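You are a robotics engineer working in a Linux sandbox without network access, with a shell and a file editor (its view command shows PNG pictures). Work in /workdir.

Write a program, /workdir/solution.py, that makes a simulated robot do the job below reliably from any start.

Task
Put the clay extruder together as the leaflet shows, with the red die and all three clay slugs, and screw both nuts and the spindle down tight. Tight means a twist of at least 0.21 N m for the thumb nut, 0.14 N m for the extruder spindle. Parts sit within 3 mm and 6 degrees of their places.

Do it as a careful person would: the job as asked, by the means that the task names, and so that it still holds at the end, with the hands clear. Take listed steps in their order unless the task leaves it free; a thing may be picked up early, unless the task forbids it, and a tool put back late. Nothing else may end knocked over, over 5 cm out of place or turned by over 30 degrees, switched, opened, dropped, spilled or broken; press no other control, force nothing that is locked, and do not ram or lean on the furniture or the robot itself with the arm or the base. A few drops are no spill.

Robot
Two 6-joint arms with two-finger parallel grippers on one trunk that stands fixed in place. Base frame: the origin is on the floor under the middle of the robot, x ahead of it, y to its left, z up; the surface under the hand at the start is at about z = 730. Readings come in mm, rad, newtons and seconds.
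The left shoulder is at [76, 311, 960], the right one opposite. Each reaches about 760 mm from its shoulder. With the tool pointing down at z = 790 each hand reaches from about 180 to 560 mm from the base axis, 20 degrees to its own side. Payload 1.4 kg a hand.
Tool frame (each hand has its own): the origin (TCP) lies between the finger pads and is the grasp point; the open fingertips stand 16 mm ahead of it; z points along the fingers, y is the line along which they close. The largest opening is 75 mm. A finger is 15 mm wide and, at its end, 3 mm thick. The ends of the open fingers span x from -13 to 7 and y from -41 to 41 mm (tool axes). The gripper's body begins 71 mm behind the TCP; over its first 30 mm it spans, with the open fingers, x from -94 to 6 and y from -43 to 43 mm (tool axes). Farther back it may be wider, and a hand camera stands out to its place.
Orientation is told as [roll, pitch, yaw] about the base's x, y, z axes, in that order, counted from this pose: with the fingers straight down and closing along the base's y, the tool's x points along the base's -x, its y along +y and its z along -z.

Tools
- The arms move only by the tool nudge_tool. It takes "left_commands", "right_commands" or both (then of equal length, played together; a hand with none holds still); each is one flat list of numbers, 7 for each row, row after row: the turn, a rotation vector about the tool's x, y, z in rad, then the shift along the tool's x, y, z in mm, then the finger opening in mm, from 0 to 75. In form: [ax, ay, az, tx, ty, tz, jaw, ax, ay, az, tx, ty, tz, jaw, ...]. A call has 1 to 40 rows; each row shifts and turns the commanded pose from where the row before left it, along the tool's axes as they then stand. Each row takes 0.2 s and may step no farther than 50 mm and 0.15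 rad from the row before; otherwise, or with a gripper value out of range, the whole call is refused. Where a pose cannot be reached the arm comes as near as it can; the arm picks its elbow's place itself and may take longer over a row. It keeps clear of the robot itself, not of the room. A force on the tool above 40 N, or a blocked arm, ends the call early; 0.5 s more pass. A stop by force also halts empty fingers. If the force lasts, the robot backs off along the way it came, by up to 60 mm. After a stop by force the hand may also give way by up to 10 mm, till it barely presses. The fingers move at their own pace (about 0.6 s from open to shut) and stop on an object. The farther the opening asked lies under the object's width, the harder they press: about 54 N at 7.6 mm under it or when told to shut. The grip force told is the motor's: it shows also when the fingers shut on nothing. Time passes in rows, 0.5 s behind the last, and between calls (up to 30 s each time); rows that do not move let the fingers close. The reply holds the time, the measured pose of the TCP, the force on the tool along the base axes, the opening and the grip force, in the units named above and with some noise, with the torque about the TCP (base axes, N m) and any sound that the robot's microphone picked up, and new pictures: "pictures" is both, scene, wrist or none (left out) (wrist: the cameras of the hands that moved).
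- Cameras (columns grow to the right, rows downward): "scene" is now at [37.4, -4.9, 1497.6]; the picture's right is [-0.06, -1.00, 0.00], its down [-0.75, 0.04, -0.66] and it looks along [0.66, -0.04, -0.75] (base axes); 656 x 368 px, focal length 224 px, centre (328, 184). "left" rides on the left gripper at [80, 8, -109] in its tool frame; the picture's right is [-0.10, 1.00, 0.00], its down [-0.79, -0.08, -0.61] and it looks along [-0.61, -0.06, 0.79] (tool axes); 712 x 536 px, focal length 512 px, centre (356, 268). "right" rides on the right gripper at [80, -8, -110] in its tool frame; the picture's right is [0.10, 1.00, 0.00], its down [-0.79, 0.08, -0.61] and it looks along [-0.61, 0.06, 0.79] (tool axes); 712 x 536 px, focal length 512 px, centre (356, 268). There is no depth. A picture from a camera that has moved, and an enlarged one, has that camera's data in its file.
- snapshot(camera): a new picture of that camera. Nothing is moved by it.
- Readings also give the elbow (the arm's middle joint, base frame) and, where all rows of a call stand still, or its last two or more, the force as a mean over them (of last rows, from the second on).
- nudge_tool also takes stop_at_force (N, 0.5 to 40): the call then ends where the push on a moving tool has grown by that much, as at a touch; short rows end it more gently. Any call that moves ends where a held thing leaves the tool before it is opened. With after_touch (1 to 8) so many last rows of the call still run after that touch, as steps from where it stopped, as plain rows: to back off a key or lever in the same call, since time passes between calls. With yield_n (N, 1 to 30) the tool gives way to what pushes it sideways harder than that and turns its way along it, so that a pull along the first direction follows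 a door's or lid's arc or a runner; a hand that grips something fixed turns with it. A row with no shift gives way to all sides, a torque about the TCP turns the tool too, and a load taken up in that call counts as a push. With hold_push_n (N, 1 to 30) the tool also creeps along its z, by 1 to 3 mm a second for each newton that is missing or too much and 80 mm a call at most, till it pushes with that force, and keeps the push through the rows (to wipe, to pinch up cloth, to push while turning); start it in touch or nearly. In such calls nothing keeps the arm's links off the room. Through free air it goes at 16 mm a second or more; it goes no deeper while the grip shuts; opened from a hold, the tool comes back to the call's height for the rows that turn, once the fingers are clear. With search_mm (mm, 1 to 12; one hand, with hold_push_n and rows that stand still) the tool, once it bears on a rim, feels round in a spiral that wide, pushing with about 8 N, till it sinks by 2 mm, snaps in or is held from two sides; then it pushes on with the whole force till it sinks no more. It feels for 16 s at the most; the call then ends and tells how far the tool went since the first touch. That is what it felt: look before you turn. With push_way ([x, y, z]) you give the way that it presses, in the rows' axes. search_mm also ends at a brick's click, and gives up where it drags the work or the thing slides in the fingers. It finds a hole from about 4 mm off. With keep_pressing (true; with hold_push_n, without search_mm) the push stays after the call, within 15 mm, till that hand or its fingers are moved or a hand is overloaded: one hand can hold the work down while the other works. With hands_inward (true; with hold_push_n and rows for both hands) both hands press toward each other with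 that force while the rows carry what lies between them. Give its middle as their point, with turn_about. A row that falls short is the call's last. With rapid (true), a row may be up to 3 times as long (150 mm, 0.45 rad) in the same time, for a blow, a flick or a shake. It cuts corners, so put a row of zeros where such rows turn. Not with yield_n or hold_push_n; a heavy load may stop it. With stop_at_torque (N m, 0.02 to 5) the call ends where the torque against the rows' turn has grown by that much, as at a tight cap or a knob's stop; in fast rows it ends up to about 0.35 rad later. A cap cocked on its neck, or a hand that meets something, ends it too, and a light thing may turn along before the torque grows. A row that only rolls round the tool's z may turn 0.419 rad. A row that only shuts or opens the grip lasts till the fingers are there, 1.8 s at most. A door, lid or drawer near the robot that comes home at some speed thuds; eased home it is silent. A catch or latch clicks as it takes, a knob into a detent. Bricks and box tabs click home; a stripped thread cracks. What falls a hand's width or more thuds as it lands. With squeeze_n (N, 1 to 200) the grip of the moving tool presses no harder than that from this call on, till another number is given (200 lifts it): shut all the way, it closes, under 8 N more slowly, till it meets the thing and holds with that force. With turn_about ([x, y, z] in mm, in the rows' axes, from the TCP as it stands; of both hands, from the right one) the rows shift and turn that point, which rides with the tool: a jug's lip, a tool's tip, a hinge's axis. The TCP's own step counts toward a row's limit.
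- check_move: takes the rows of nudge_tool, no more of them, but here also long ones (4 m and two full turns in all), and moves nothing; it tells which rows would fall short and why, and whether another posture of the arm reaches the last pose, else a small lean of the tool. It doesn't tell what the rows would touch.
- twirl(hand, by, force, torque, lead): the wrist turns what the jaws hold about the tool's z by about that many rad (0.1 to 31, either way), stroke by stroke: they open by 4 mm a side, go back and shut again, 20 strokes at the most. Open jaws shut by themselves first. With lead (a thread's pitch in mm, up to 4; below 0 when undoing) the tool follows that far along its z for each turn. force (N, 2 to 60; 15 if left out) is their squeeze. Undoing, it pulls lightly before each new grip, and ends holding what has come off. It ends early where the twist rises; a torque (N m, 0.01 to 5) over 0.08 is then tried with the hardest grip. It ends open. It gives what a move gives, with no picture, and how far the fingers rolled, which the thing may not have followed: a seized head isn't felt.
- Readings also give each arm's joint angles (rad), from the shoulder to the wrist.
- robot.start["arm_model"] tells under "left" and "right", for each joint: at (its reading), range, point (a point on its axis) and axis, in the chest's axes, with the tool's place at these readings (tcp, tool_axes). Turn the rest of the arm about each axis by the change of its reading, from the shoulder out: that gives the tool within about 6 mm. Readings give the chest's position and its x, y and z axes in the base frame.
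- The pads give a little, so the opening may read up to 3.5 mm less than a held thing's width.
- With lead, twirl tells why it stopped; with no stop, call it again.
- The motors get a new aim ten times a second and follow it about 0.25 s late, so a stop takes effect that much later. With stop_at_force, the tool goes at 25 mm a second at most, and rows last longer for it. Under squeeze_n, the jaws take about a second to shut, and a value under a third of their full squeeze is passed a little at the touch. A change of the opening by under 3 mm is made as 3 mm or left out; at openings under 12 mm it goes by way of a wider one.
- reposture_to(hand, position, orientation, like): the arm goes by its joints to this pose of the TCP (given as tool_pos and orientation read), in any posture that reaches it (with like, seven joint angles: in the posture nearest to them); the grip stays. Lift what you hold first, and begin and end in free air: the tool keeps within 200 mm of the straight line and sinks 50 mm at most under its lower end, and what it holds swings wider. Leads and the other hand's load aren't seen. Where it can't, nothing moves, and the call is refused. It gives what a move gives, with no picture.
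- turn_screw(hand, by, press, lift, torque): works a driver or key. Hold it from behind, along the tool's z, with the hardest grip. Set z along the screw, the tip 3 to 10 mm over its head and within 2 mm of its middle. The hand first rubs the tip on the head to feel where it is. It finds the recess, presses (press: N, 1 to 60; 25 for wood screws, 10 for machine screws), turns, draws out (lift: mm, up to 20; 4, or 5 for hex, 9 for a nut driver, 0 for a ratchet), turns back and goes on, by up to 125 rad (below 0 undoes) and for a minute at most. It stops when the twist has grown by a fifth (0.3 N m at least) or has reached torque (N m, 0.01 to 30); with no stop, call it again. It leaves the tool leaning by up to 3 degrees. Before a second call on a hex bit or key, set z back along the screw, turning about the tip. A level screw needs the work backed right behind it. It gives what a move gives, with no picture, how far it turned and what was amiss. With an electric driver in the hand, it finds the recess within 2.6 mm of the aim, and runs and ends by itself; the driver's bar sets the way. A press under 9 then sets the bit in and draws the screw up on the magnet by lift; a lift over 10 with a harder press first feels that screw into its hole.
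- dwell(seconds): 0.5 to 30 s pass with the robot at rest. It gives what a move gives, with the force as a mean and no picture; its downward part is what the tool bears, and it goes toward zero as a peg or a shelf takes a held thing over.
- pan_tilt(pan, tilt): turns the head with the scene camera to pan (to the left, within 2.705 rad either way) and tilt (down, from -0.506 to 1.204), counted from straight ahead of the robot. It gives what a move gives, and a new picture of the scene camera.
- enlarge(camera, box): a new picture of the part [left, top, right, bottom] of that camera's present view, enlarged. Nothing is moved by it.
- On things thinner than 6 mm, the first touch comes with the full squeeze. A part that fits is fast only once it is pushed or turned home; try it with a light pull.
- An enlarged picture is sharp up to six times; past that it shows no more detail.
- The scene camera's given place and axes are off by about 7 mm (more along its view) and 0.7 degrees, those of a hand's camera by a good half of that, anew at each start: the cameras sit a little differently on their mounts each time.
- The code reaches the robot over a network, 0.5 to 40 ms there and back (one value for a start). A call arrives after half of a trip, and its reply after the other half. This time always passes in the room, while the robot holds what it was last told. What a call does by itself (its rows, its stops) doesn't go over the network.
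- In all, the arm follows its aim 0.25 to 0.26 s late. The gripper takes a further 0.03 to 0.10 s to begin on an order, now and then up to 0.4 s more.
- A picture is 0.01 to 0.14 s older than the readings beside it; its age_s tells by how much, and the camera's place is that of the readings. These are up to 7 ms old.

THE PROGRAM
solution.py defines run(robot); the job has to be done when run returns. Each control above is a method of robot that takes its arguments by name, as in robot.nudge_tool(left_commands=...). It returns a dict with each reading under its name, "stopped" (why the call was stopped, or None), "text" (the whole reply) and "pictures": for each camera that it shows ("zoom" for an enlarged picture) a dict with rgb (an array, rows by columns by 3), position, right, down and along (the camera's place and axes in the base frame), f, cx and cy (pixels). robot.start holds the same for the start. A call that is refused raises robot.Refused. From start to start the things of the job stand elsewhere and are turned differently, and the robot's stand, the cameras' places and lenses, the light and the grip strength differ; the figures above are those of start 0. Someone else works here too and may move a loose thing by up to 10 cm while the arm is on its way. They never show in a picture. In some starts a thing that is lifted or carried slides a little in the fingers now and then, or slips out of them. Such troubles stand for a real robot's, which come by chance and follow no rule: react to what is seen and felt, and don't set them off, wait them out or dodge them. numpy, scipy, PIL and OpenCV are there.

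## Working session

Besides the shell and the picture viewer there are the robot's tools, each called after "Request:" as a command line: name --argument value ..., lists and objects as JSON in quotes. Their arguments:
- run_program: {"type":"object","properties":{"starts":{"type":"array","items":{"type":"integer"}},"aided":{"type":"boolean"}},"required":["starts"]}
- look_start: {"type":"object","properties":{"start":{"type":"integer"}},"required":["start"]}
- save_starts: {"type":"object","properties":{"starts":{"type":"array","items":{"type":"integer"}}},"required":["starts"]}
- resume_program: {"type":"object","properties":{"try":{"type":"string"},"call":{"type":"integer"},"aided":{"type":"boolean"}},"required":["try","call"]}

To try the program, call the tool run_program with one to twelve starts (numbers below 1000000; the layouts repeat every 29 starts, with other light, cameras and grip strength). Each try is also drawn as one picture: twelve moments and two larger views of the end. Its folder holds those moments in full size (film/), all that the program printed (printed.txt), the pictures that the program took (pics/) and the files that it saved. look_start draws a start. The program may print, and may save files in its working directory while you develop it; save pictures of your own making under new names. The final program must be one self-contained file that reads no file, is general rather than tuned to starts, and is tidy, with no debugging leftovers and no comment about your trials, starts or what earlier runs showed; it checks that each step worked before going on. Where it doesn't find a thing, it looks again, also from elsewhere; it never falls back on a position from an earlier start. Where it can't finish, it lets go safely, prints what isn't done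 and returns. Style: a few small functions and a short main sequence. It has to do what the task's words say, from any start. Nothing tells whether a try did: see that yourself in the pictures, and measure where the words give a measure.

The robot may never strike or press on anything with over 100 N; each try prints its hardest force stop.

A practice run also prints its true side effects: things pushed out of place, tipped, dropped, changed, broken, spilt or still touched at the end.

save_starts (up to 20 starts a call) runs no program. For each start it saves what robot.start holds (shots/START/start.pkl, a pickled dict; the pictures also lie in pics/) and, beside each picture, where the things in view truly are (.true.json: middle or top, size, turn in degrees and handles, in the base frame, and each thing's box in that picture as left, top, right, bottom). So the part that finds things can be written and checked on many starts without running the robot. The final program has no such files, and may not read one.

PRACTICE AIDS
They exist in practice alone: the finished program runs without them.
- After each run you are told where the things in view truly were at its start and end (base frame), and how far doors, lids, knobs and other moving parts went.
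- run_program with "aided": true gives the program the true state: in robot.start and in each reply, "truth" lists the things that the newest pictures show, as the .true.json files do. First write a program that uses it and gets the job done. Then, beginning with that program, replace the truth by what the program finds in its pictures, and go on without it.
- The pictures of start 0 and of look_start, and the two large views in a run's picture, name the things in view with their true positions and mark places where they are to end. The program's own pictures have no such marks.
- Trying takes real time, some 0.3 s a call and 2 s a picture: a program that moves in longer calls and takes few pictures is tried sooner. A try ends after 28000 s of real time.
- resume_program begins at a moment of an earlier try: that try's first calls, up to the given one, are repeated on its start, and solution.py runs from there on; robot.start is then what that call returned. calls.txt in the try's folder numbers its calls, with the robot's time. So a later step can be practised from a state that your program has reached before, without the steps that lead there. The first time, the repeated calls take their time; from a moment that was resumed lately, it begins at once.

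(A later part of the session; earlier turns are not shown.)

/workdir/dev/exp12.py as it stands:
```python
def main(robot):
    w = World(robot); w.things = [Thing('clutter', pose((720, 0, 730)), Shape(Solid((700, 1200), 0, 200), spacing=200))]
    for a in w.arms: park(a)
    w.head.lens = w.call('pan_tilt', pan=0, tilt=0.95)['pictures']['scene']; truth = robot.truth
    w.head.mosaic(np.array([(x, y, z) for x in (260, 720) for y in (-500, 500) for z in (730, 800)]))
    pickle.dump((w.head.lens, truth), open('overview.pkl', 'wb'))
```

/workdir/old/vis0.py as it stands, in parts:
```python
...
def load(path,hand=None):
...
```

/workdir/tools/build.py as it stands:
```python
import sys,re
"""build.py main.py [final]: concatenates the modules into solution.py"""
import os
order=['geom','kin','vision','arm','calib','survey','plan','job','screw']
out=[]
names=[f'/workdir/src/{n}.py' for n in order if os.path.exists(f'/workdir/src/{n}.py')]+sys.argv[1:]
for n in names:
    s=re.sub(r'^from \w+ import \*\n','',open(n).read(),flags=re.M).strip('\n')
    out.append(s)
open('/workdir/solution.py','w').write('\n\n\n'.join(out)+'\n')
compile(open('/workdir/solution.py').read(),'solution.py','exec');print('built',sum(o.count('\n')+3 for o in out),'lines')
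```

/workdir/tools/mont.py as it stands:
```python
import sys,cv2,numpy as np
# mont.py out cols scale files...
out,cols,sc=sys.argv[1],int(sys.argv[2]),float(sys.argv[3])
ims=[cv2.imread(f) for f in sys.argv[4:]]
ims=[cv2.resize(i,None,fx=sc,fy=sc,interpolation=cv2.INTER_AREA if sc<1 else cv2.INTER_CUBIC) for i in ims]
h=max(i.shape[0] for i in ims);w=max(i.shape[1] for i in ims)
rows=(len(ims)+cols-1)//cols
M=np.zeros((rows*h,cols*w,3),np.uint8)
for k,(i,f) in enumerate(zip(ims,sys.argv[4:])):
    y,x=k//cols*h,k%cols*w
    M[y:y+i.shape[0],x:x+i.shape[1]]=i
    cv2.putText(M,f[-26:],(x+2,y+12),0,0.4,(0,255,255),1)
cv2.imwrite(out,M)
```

Request:
run_program --starts '[14,24]' --aided true

```text
start 14: the program ran to its end; ended at 7 s after 9 calls; force stops 0; side effects: none; picture: runs/028_start14/film.png
truly, at the start (base frame, mm): extruder stand middle [420.0, -85.0, 834.0], turned -90.0 degrees; extruder die middle [432.0, 291.0, 737.0], turned -74.0 degrees; extruder barrel middle [385.0, 126.0, 784.0], turned -90.0 degrees; clay slug middle [542.0, 26.0, 748.0], turned 113.0 degrees; clay slug middle [473.0, 53.0, 753.0], turned -116.0 degrees; clay slug middle [335.0, 9.0, 753.0], turned -3.0 degrees; extruder piston middle [521.0, -68.0, 753.0], turned 17.0 degrees; extruder yoke middle [536.0, -307.0, 751.0], turned -35.0 degrees; thumb nut middle [541.0, -150.0, 744.0], turned 74.0 degrees; thumb nut middle [294.0, -83.0, 745.0], turned -90.0 degrees; extruder spindle middle [295.0, -342.0, 751.0], turned 169.0 degrees; extruder die middle [344.0, 208.0, 749.0], turned -90.0 degrees; extruder board middle [420.0, -85.0, 753.0], turned -90.0 degrees; extruder die middle [496.0, 208.0, 749.0], turned -90.0 degrees; leaflet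 middle [740.0, -178.0, 863.0], turned -91.0 degrees
truly, at the end (base frame, mm): extruder stand middle [420.0, -85.0, 834.0], turned -90.0 degrees; extruder die middle [432.0, 291.0, 737.0], turned -74.0 degrees; extruder barrel middle [385.0, 126.0, 784.0], turned -90.0 degrees; clay slug middle [542.0, 26.0, 748.0], turned 113.0 degrees; clay slug middle [473.0, 53.0, 753.0], turned -116.0 degrees; clay slug middle [335.0, 9.0, 753.0], turned -3.0 degrees; extruder piston middle [521.0, -68.0, 753.0], turned 17.0 degrees; extruder yoke middle [536.0, -307.0, 751.0], turned -35.0 degrees; thumb nut middle [541.0, -150.0, 744.0], turned 74.0 degrees; thumb nut middle [294.0, -83.0, 745.0], turned -90.0 degrees; extruder spindle middle [295.0, -342.0, 751.0], turned 169.0 degrees; extruder die middle [344.0, 208.0, 749.0], turned -90.0 degrees; extruder die middle [496.0, 208.0, 749.0], turned -90.0 degrees

start 24: the program ran to its end; ended at 6 s after 9 calls; force stops 0; side effects: none; picture: runs/028_start24/film.png
truly, at the start (base frame, mm): extruder stand middle [586.0, 20.0, 834.0], turned 125.0 degrees; extruder die middle [506.0, 399.0, 737.0], turned -107.0 degrees; extruder barrel middle [496.0, 241.0, 784.0], turned 175.0 degrees; clay slug middle [425.0, 187.0, 753.0], turned 65.0 degrees; clay slug middle [535.0, 145.0, 753.0], turned -90.0 degrees; clay slug middle [583.0, 201.0, 753.0], turned -103.0 degrees; extruder piston middle [400.0, -134.0, 749.0], turned -165.0 degrees; extruder yoke middle [591.0, -222.0, 752.0], turned 58.0 degrees; thumb nut middle [458.0, -46.0, 751.0], turned -174.0 degrees; thumb nut middle [398.0, -222.0, 742.0], turned 58.0 degrees; extruder spindle middle [429.0, -331.0, 750.0], turned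 11.0 degrees; extruder die middle [444.0, 308.0, 749.0], turned -90.0 degrees; extruder board middle [520.0, 15.0, 753.0], turned -90.0 degrees; extruder die middle [596.0, 308.0, 749.0], turned -90.0 degrees
truly, at the end (base frame, mm): extruder stand middle [586.0, 20.0, 834.0], turned 125.0 degrees; extruder die middle [506.0, 399.0, 737.0], turned -107.0 degrees; extruder barrel middle [496.0, 241.0, 784.0], turned 175.0 degrees; clay slug middle [425.0, 187.0, 753.0], turned 65.0 degrees; clay slug middle [535.0, 145.0, 753.0], turned -90.0 degrees; clay slug middle [583.0, 201.0, 753.0], turned -103.0 degrees; extruder piston middle [400.0, -134.0, 749.0], turned -165.0 degrees; extruder yoke middle [591.0, -222.0, 752.0], turned 58.0 degrees; thumb nut middle [458.0, -46.0, 751.0], turned -174.0 degrees; thumb nut middle [398.0, -222.0, 742.0], turned 58.0 degrees; extruder spindle middle [429.0, -331.0, 750.0], turned 11.0 degrees; extruder die middle [444.0, 308.0, 749.0], turned -90.0 degrees; extruder die middle [596.0, 308.0, 749.0], turned -90.0 degrees
```

```bash
cd /workdir && python - <<'E'
import pickle,glob,cv2,numpy as np
for n in (14,24):
    p,t,l=pickle.load(open(glob.glob(f'runs/028_start{n}/mosaic_*.pkl')[0],'rb'))
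    print(p['rgb'].shape,p['f'],p['cx'],p['cy'],len(t))
    cv2.imwrite(f'/tmp/mos{n}.png',p['rgb'][...,::-1])
E
```

```text
(736, 1968, 3) 1173.3 992.0 268.0 13
(736, 1968, 3) 1117.5 988.0 276.0 13
```

View /tmp/mos14.png

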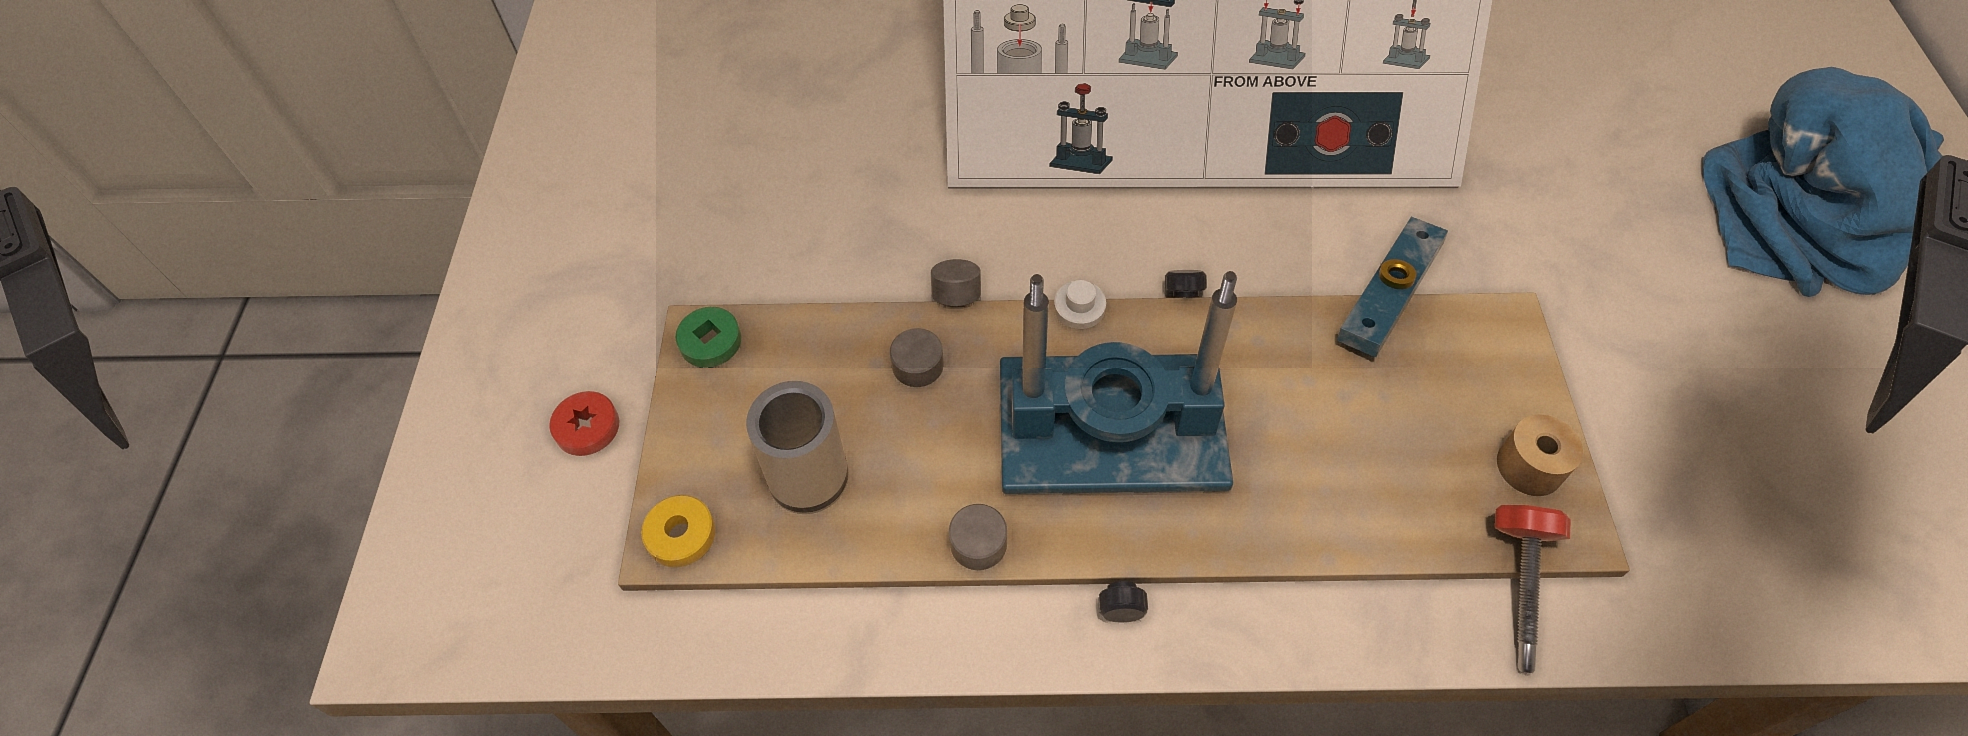

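```bash
cd /workdir && echo "    w.call('pan_tilt', pan=2.5, tilt=-0.4)" >> dev/exp12.py && python tools/build.py dev/common.py dev/exp12.py
```

```text
built 1299 lines
```

Request:
run_program --starts '[0,1,2,3,4,5,6,7,8,9,10,11]' --aided true

```text
start 0: the program ran to its end; ended at 9 s after 8 calls; force stops 0; side effects: none; picture: runs/029_start0/film.png
truly, at the start (base frame, mm): extruder stand middle [470.0, 65.0, 834.0], turned -90.0 degrees; extruder die middle [495.0, 441.0, 737.0], turned -55.0 degrees; extruder barrel middle [414.0, 272.0, 784.0], turned -76.0 degrees; clay slug middle [437.0, 181.0, 753.0], turned 84.0 degrees; clay slug middle [559.0, 174.0, 753.0], turned -71.0 degrees; clay slug middle [487.0, 249.0, 753.0], turned -36.0 degrees; extruder piston middle [346.0, -147.0, 748.0], turned -51.0 degrees; extruder yoke middle [561.0, -13.0, 752.0], turned 90.0 degrees; thumb nut middle [439.0, -51.0, 751.0], turned -133.0 degrees; thumb nut middle [473.0, -139.0, 751.0], turned -46.0 degrees; extruder spindle middle [402.0, -273.0, 750.0], turned 97.0 degrees; extruder die middle [394.0, 358.0, 749.0], turned -90.0 degrees; extruder board middle [470.0, 65.0, 753.0], turned -90.0 degrees; extruder die middle [546.0, 358.0, 749.0], turned -90.0 degrees
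truly, at the end (base frame, mm): extruder stand middle [470.0, 65.0, 834.0], turned -90.0 degrees; extruder die middle [495.0, 441.0, 737.0], turned -55.0 degrees; extruder barrel middle [414.0, 272.0, 784.0], turned -76.0 degrees; clay slug middle [437.0, 181.0, 753.0], turned 84.0 degrees; clay slug middle [559.0, 174.0, 753.0], turned -71.0 degrees; extruder piston middle [346.0, -147.0, 748.0], turned -51.0 degrees; extruder yoke middle [561.0, -13.0, 752.0], turned 90.0 degrees; thumb nut middle [439.0, -51.0, 751.0], turned -133.0 degrees; thumb nut middle [473.0, -139.0, 751.0], turned -46.0 degrees; extruder spindle middle [402.0, -273.0, 750.0], turned 97.0 degrees; extruder die middle [394.0, 358.0, 749.0], turned -90.0 degrees; extruder die middle [546.0, 358.0, 749.0], turned -90.0 degrees

start 1: the program ran to its end; ended at 10 s after 10 calls; force stops 0; side effects: none; picture: runs/029_start1/film.png
truly, at the start (base frame, mm): extruder stand middle [566.0, 74.0, 834.0], turned -35.0 degrees; extruder die middle [543.0, 448.0, 737.0], turned -25.0 degrees; extruder barrel middle [445.0, 279.0, 784.0], turned -142.0 degrees; clay slug middle [455.0, 197.0, 753.0], turned -90.0 degrees; clay slug middle [535.0, 195.0, 753.0], turned -90.0 degrees; clay slug middle [528.0, 269.0, 753.0], turned -108.0 degrees; extruder piston middle [397.0, -98.0, 748.0], turned 32.0 degrees; extruder yoke middle [523.0, -107.0, 752.0], turned 152.0 degrees; thumb nut middle [399.0, 2.0, 744.0], turned 96.0 degrees; thumb nut middle [421.0, 116.0, 751.0], turned 148.0 degrees; extruder spindle middle [481.0, -284.0, 750.0], turned 153.0 degrees; extruder die middle [444.0, 358.0, 749.0], turned -90.0 degrees; extruder board middle [520.0, 65.0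, 753.0], turned -90.0 degrees; extruder die middle [596.0, 358.0, 749.0], turned -90.0 degrees
truly, at the end (base frame, mm): extruder stand middle [566.0, 74.0, 834.0], turned -35.0 degrees; extruder die middle [543.0, 448.0, 737.0], turned -25.0 degrees; extruder barrel middle [445.0, 279.0, 784.0], turned -142.0 degrees; clay slug middle [455.0, 197.0, 753.0], turned -90.0 degrees; extruder spindle middle [481.0, -284.0, 750.0], turned 153.0 degrees; extruder die middle [444.0, 358.0, 749.0], turned -90.0 degrees; extruder die middle [596.0, 358.0, 749.0], turned -90.0 degrees

start 2: the program ran to its end; ended at 9 s after 10 calls; force stops 0; side effects: none; picture: runs/029_start2/film.png
truly, at the start (base frame, mm): extruder stand middle [520.0, -35.0, 834.0], turned -90.0 degrees; extruder die middle [477.0, 348.0, 737.0], turned -23.0 degrees; extruder barrel middle [565.0, 181.0, 784.0], turned 109.0 degrees; clay slug middle [430.0, 48.0, 753.0], turned -28.0 degrees; clay slug middle [451.0, 149.0, 753.0], turned -111.0 degrees; clay slug middle [643.0, 152.0, 748.0], turned -139.0 degrees; extruder piston middle [400.0, -227.0, 749.0], turned 80.0 degrees; extruder yoke middle [618.0, -233.0, 752.0], turned 9.0 degrees; thumb nut middle [429.0, -70.0, 751.0], turned 113.0 degrees; thumb nut middle [641.0, -25.0, 744.0], turned 118.0 degrees; extruder spindle middle [561.0, -381.0, 751.0], turned -73.0 degrees; extruder die middle [444.0, 258.0, 749.0], turned -90.0 degrees; extruder board middle [520.0, -35.0, 753.0], turned -90.0 degrees; extruder die middle [596.0, 258.0, 749.0], turned -90.0 degrees
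truly, at the end (base frame, mm): extruder die middle [477.0, 348.0, 737.0], turned -23.0 degrees; extruder barrel middle [565.0, 181.0, 784.0], turned 109.0 degrees; clay slug middle [451.0, 149.0, 753.0], turned -111.0 degrees; extruder piston middle [400.0, -227.0, 749.0], turned 80.0 degrees; extruder spindle middle [561.0, -381.0, 751.0], turned -73.0 degrees; extruder die middle [444.0, 258.0, 749.0], turned -90.0 degrees

start 3: the program ran to its end; ended at 11 s after 10 calls; force stops 0; side effects: none; picture: runs/029_start3/film.png
truly, at the start (base frame, mm): extruder stand middle [470.0, 115.0, 834.0], turned -90.0 degrees; extruder die middle [398.0, 325.0, 749.0], turned 63.0 degrees; extruder barrel middle [443.0, 493.0, 772.0], turned 131.0 degrees; clay slug middle [380.0, 242.0, 753.0], turned 59.0 degrees; clay slug middle [461.0, 239.0, 753.0], turned 167.0 degrees; clay slug middle [543.0, 302.0, 753.0], turned 16.0 degrees; extruder piston middle [347.0, -38.0, 748.0], turned -59.0 degrees; extruder yoke middle [571.0, -43.0, 752.0], turned -131.0 degrees; thumb nut middle [381.0, 175.0, 751.0], turned -1.0 degrees; thumb nut middle [368.0, 95.0, 751.0], turned -179.0 degrees; extruder spindle middle [471.0, -161.0, 757.0], turned -20.0 degrees; extruder die middle [394.0, 408.0, 749.0], turned -90.0 degrees; extruder board middle [470.0, 115.0, 753.0], turned -90.0 degrees; extruder die middle [546.0, 408.0, 749.0], turned -90.0 degrees
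truly, at the end (base frame, mm): extruder stand middle [470.0, 115.0, 834.0], turned -90.0 degrees; extruder die middle [398.0, 325.0, 749.0], turned 63.0 degrees; extruder barrel middle [443.0, 493.0, 772.0], turned 131.0 degrees; clay slug middle [380.0, 242.0, 753.0], turned 59.0 degrees; clay slug middle [461.0, 239.0, 753.0], turned 167.0 degrees; clay slug middle [543.0, 302.0, 753.0], turned 16.0 degrees; extruder piston middle [347.0, -38.0, 748.0], turned -59.0 degrees; extruder yoke middle [571.0, -43.0, 752.0], turned -131.0 degrees; thumb nut middle [381.0, 175.0, 751.0], turned -1.0 degrees; thumb nut middle [368.0, 95.0, 751.0], turned -179.0 degrees; extruder die middle [394.0, 408.0, 749.0], turned -90.0 degrees; extruder die middle [546.0, 408.0, 749.0], turned -90.0 degrees

start 4: the program ran to its end; ended at 10 s after 10 calls; force stops 0; side effects: none; picture: runs/029_start4/film.png
truly, at the start (base frame, mm): extruder stand middle [442.0, 25.0, 834.0], turned 83.0 degrees; extruder die middle [393.0, 225.0, 749.0], turned 106.0 degrees; extruder barrel middle [430.0, 376.0, 772.0], turned 95.0 degrees; clay slug middle [395.0, 149.0, 753.0], turned -177.0 degrees; clay slug middle [593.0, 206.0, 748.0], turned -130.0 degrees; clay slug middle [480.0, 195.0, 753.0], turned 45.0 degrees; extruder piston middle [566.0, 10.0, 753.0], turned -177.0 degrees; extruder yoke middle [589.0, -101.0, 750.0], turned -106.0 degrees; thumb nut middle [559.0, -226.0, 751.0], turned -156.0 degrees; thumb nut middle [348.0, -73.0, 742.0], turned -77.0 degrees; extruder spindle middle [518.0, -326.0, 750.0], turned -43.0 degrees; extruder die middle [394.0, 308.0, 749.0], turned -90.0 degrees; extruder board middle [470.0, 15.0, 753.0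], turned -90.0 degrees; extruder die middle [546.0, 308.0, 749.0], turned -90.0 degrees
truly, at the end (base frame, mm): extruder die middle [393.0, 225.0, 749.0], turned 106.0 degrees; extruder barrel middle [430.0, 376.0, 772.0], turned 95.0 degrees; clay slug middle [593.0, 206.0, 748.0], turned -130.0 degrees; clay slug middle [480.0, 195.0, 753.0], turned 45.0 degrees; extruder spindle middle [518.0, -326.0, 750.0], turned -43.0 degrees; extruder die middle [394.0, 308.0, 749.0], turned -90.0 degrees

start 5: the program ran to its end; ended at 9 s after 10 calls; force stops 0; side effects: none; picture: runs/029_start5/film.png
truly, at the start (base frame, mm): extruder stand middle [470.0, 15.0, 834.0], turned -90.0 degrees; extruder die middle [469.0, 364.0, 743.0], turned -66.0 degrees; extruder barrel middle [463.0, 225.0, 784.0], turned 63.0 degrees; clay slug middle [627.0, 108.0, 741.0], turned 35.0 degrees; clay slug middle [534.0, 186.0, 753.0], turned -91.0 degrees; clay slug middle [595.0, 179.0, 747.0], turned 131.0 degrees; extruder piston middle [365.0, -70.0, 753.0], turned -58.0 degrees; extruder yoke middle [572.0, -142.0, 752.0], turned -29.0 degrees; thumb nut middle [434.0, -127.0, 751.0], turned 165.0 degrees; thumb nut middle [591.0, -45.0, 744.0], turned -97.0 degrees; extruder spindle middle [478.0, -259.0, 757.0], turned -73.0 degrees; extruder die middle [394.0, 308.0, 749.0], turned -90.0 degrees; extruder board middle [470.0, 15.0, 753.0], turned -90.0 degrees; extruder die middle [546.0, 308.0, 749.0], turned -90.0 degrees
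truly, at the end (base frame, mm): extruder stand middle [470.0, 15.0, 834.0], turned -90.0 degrees; extruder die middle [469.0, 364.0, 743.0], turned -66.0 degrees; extruder barrel middle [463.0, 225.0, 784.0], turned 63.0 degrees; extruder spindle middle [478.0, -259.0, 757.0], turned -73.0 degrees; extruder die middle [394.0, 308.0, 749.0], turned -90.0 degrees; extruder die middle [546.0, 308.0, 749.0], turned -90.0 degrees

start 6: the program ran to its end; ended at 10 s after 10 calls; force stops 0; side effects: none; picture: runs/029_start6/film.png
truly, at the start (base frame, mm): extruder stand middle [510.0, 89.0, 834.0], turned 5.0 degrees; extruder die middle [466.0, 445.0, 737.0], turned 107.0 degrees; extruder barrel middle [468.0, 291.0, 784.0], turned 115.0 degrees; clay slug middle [633.0, 157.0, 741.0], turned 19.0 degrees; clay slug middle [516.0, 189.0, 753.0], turned -153.0 degrees; clay slug middle [558.0, 288.0, 753.0], turned -89.0 degrees; extruder piston middle [362.0, -169.0, 753.0], turned -117.0 degrees; extruder yoke middle [576.0, -153.0, 752.0], turned 85.0 degrees; thumb nut middle [373.0, -16.0, 751.0], turned 30.0 degrees; thumb nut middle [430.0, -55.0, 751.0], turned -91.0 degrees; extruder spindle middle [373.0, -254.0, 750.0], turned 70.0 degrees; extruder die middle [394.0, 358.0, 749.0], turned -90.0 degrees; extruder board middle [470.0, 65.0, 753.0], turned -90.0 degrees; extruder die middle [546.0, 358.0, 749.0], turned -90.0 degrees
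truly, at the end (base frame, mm): extruder stand middle [510.0, 89.0, 834.0], turned 5.0 degrees; extruder die middle [466.0, 445.0, 737.0], turned 107.0 degrees; extruder barrel middle [468.0, 291.0, 784.0], turned 115.0 degrees; clay slug middle [516.0, 189.0, 753.0], turned -153.0 degrees; extruder spindle middle [373.0, -254.0, 750.0], turned 70.0 degrees; extruder die middle [394.0, 358.0, 749.0], turned -90.0 degrees; extruder die middle [546.0, 358.0, 749.0], turned -90.0 degrees

start 7: the program ran to its end; ended at 11 s after 10 calls; force stops 0; side effects: none; picture: runs/029_start7/film.png
truly, at the start (base frame, mm): extruder stand middle [420.0, 115.0, 834.0], turned -90.0 degrees; extruder die middle [420.0, 408.0, 749.0], turned -90.0 degrees; extruder barrel middle [385.0, 326.0, 784.0], turned -90.0 degrees; clay slug middle [500.0, 344.0, 753.0], turned 153.0 degrees; clay slug middle [526.0, 210.0, 753.0], turned -12.0 degrees; clay slug middle [422.0, 242.0, 753.0], turned -27.0 degrees; extruder piston middle [539.0, 111.0, 750.0], turned -3.0 degrees; extruder yoke middle [526.0, -85.0, 752.0], turned -41.0 degrees; thumb nut middle [422.0, -20.0, 751.0], turned 90.0 degrees; thumb nut middle [299.0, -77.0, 744.0], turned -69.0 degrees; extruder spindle middle [440.0, -263.0, 745.0], turned -66.0 degrees; extruder board middle [420.0, 115.0, 753.0], turned -90.0 degrees; extruder die middle [344.0, 408.0, 749.0], turned -90.0 degrees; extruder die middle [496.0, 408.0, 749.0], turned -90.0 degrees
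truly, at the end (base frame, mm): extruder stand middle [420.0, 115.0, 834.0], turned -90.0 degrees; extruder die middle [420.0, 408.0, 749.0], turned -90.0 degrees; extruder barrel middle [385.0, 326.0, 784.0], turned -90.0 degrees; clay slug middle [500.0, 344.0, 753.0], turned 153.0 degrees; clay slug middle [526.0, 210.0, 753.0], turned -12.0 degrees; clay slug middle [422.0, 242.0, 753.0], turned -27.0 degrees; extruder piston middle [539.0, 111.0, 750.0], turned -3.0 degrees; extruder yoke middle [526.0, -85.0, 752.0], turned -41.0 degrees; thumb nut middle [422.0, -20.0, 751.0], turned 90.0 degrees; thumb nut middle [299.0, -77.0, 744.0], turned -69.0 degrees; extruder spindle middle [440.0, -263.0, 745.0], turned -66.0 degrees; extruder die middle [344.0, 408.0, 749.0], turned -90.0 degrees; extruder die middle [496.0, 408.0, 749.0], turned -90.0 degrees; blue t-shirt middle [628.0, -475.0, 762.0], its own corners (two of the hem, then the upper outer ends) [[549.0, -480.0, 731.0], [621.0, -472.0, 731.0], [677.0, -574.0, 731.0], [573.0, -399.0, 731.0]], the middle of its top edge [712.0, -498.0, 735.0], 20% lying open

start 8: the program ran to its end; ended at 10 s after 10 calls; force stops 0; side effects: none; picture: runs/029_start8/film.png
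truly, at the start (base frame, mm): extruder stand middle [420.0, 69.0, 834.0], turned -91.0 degrees; extruder die middle [429.0, 405.0, 746.0], turned -132.0 degrees; extruder barrel middle [337.0, 282.0, 784.0], turned 166.0 degrees; clay slug middle [564.0, 270.0, 741.0], turned 145.0 degrees; clay slug middle [460.0, 217.0, 753.0], turned -110.0 degrees; clay slug middle [488.0, 291.0, 753.0], turned 90.0 degrees; extruder piston middle [297.0, 38.0, 749.0], turned 148.0 degrees; extruder yoke middle [519.0, -148.0, 752.0], turned 157.0 degrees; thumb nut middle [524.0, 99.0, 751.0], turned -74.0 degrees; thumb nut middle [522.0, -6.0, 751.0], turned 82.0 degrees; extruder spindle middle [356.0, -288.0, 750.0], turned -126.0 degrees; extruder board middle [420.0, 69.0, 753.0], turned -91.0 degrees; extruder die middle [351.0, 363.0, 749.0], turned -91.0 degrees; extruder die middle [503.0, 360.0, 749.0], turned -91.0 degrees
truly, at the end (base frame, mm): extruder stand middle [420.0, 69.0, 834.0], turned -91.0 degrees; extruder die middle [429.0, 405.0, 746.0], turned -132.0 degrees; extruder barrel middle [337.0, 282.0, 784.0], turned 166.0 degrees; clay slug middle [460.0, 217.0, 753.0], turned -110.0 degrees; thumb nut middle [524.0, 99.0, 751.0], turned -74.0 degrees; extruder spindle middle [356.0, -288.0, 750.0], turned -126.0 degrees; extruder die middle [351.0, 363.0, 749.0], turned -91.0 degrees; extruder die middle [503.0, 360.0, 749.0], turned -91.0 degrees; blue t-shirt middle [628.0, -525.0, 762.0], its own corners (two of the hem, then the upper outer ends) [[549.0, -530.0, 731.0], [621.0, -522.0, 731.0], [677.0, -624.0, 731.0], [573.0, -449.0, 731.0]], the middle of its top edge [712.0, -548.0, 735.0], 20% lying open

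start 9: the program ran to its end; ended at 8 s after 10 calls; force stops 0; side effects: none; picture: runs/029_start9/film.png
truly, at the start (base frame, mm): extruder stand middle [517.0, 11.0, 834.0], turned -94.0 degrees; extruder die middle [485.0, 378.0, 737.0], turned 27.0 degrees; extruder barrel middle [495.0, 224.0, 784.0], turned -94.0 degrees; clay slug middle [486.0, 148.0, 753.0], turned -25.0 degrees; clay slug middle [568.0, 182.0, 753.0], turned -160.0 degrees; clay slug middle [637.0, 180.0, 753.0], turned 42.0 degrees; extruder piston middle [635.0, -40.0, 749.0], turned -63.0 degrees; extruder yoke middle [631.0, -190.0, 745.0], turned 87.0 degrees; thumb nut middle [438.0, 94.0, 751.0], turned -93.0 degrees; thumb nut middle [412.0, -101.0, 751.0], turned -16.0 degrees; extruder spindle middle [509.0, -275.0, 757.0], turned -55.0 degrees; extruder die middle [459.0, 309.0, 749.0], turned -94.0 degrees
truly, at the end (base frame, mm): extruder stand middle [517.0, 11.0, 834.0], turned -94.0 degrees; extruder die middle [485.0, 378.0, 737.0], turned 27.0 degrees; extruder barrel middle [495.0, 224.0, 784.0], turned -94.0 degrees; clay slug middle [486.0, 148.0, 753.0], turned -25.0 degrees; extruder yoke middle [631.0, -190.0, 745.0], turned 87.0 degrees; extruder spindle middle [509.0, -275.0, 757.0], turned -55.0 degrees

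start 10: the program ran to its end; ended at 10 s after 10 calls; force stops 0; side effects: none; picture: runs/029_start10/film.png
truly, at the start (base frame, mm): extruder stand middle [470.0, 15.0, 834.0], turned -90.0 degrees; extruder die middle [430.0, 374.0, 737.0], turned 86.0 degrees; extruder barrel middle [450.0, 224.0, 784.0], turned -84.0 degrees; clay slug middle [568.0, 138.0, 753.0], turned -56.0 degrees; clay slug middle [456.0, 144.0, 753.0], turned -107.0 degrees; clay slug middle [540.0, 208.0, 753.0], turned 59.0 degrees; extruder piston middle [374.0, 25.0, 753.0], turned -96.0 degrees; extruder yoke middle [573.0, -191.0, 752.0], turned 138.0 degrees; thumb nut middle [402.0, -114.0, 751.0], turned -70.0 degrees; thumb nut middle [348.0, -142.0, 742.0], turned -151.0 degrees; extruder spindle middle [428.0, -229.0, 757.0], turned 24.0 degrees; extruder die middle [394.0, 308.0, 749.0], turned -90.0 degrees; extruder board middle [470.0, 15.0, 753.0], turned -90.0 degrees; extruder die middle [546.0, 308.0, 749.0], turned -90.0 degrees
truly, at the end (base frame, mm): extruder stand middle [470.0, 15.0, 834.0], turned -90.0 degrees; extruder die middle [430.0, 374.0, 737.0], turned 86.0 degrees; extruder barrel middle [450.0, 224.0, 784.0], turned -84.0 degrees; clay slug middle [568.0, 138.0, 753.0], turned -56.0 degrees; clay slug middle [456.0, 144.0, 753.0], turned -107.0 degrees; extruder spindle middle [428.0, -229.0, 757.0], turned 24.0 degrees; extruder die middle [394.0, 308.0, 749.0], turned -90.0 degrees; extruder die middle [546.0, 308.0, 749.0], turned -90.0 degrees

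start 11: the program ran to its end; ended at 8 s after 10 calls; force stops 0; side effects: none; picture: runs/029_start11/film.png
truly, at the start (base frame, mm): extruder stand middle [468.0, 87.0, 834.0], turned -173.0 degrees; extruder die middle [465.0, 408.0, 744.0], turned 153.0 degrees; extruder barrel middle [453.0, 285.0, 784.0], turned 23.0 degrees; clay slug middle [401.0, 185.0, 753.0], turned -160.0 degrees; clay slug middle [579.0, 211.0, 753.0], turned -83.0 degrees; clay slug middle [485.0, 194.0, 753.0], turned -170.0 degrees; extruder piston middle [410.0, -109.0, 753.0], turned 12.0 degrees; extruder yoke middle [538.0, -125.0, 752.0], turned -93.0 degrees; thumb nut middle [348.0, 78.0, 742.0], turned 79.0 degrees; thumb nut middle [591.0, -150.0, 744.0], turned 37.0 degrees; extruder spindle middle [401.0, -318.0, 745.0], turned 24.0 degrees; extruder die middle [394.0, 358.0, 749.0], turned -90.0 degrees; extruder die middle [546.0, 358.0, 749.0], turned -90.0 degrees
truly, at the end (base frame, mm): extruder stand middle [468.0, 87.0, 834.0], turned -173.0 degrees; extruder die middle [465.0, 408.0, 744.0], turned 153.0 degrees; clay slug middle [401.0, 185.0, 753.0], turned -160.0 degrees; clay slug middle [485.0, 194.0, 753.0], turned -170.0 degrees; extruder spindle middle [401.0, -318.0, 745.0], turned 24.0 degrees; extruder die middle [394.0, 358.0, 749.0], turned -90.0 degrees; extruder die middle [546.0, 358.0, 749.0], turned -90.0 degrees
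```

```bash
cd /workdir && python - <<'E'
import pickle,glob,cv2,numpy as np
for n in range(12):
    p,t,l=pickle.load(open(glob.glob(f'runs/029_start{n}/mosaic_*.pkl')[0],'rb'))
    cv2.imwrite(f'/tmp/mos{n}.png',p['rgb'][...,::-1])
E
python tools/mont.py /tmp/m.png 2 0.5 /tmp/mos{1,3,4,5,8,9,11,24}.png
```

```text
(no output)
```

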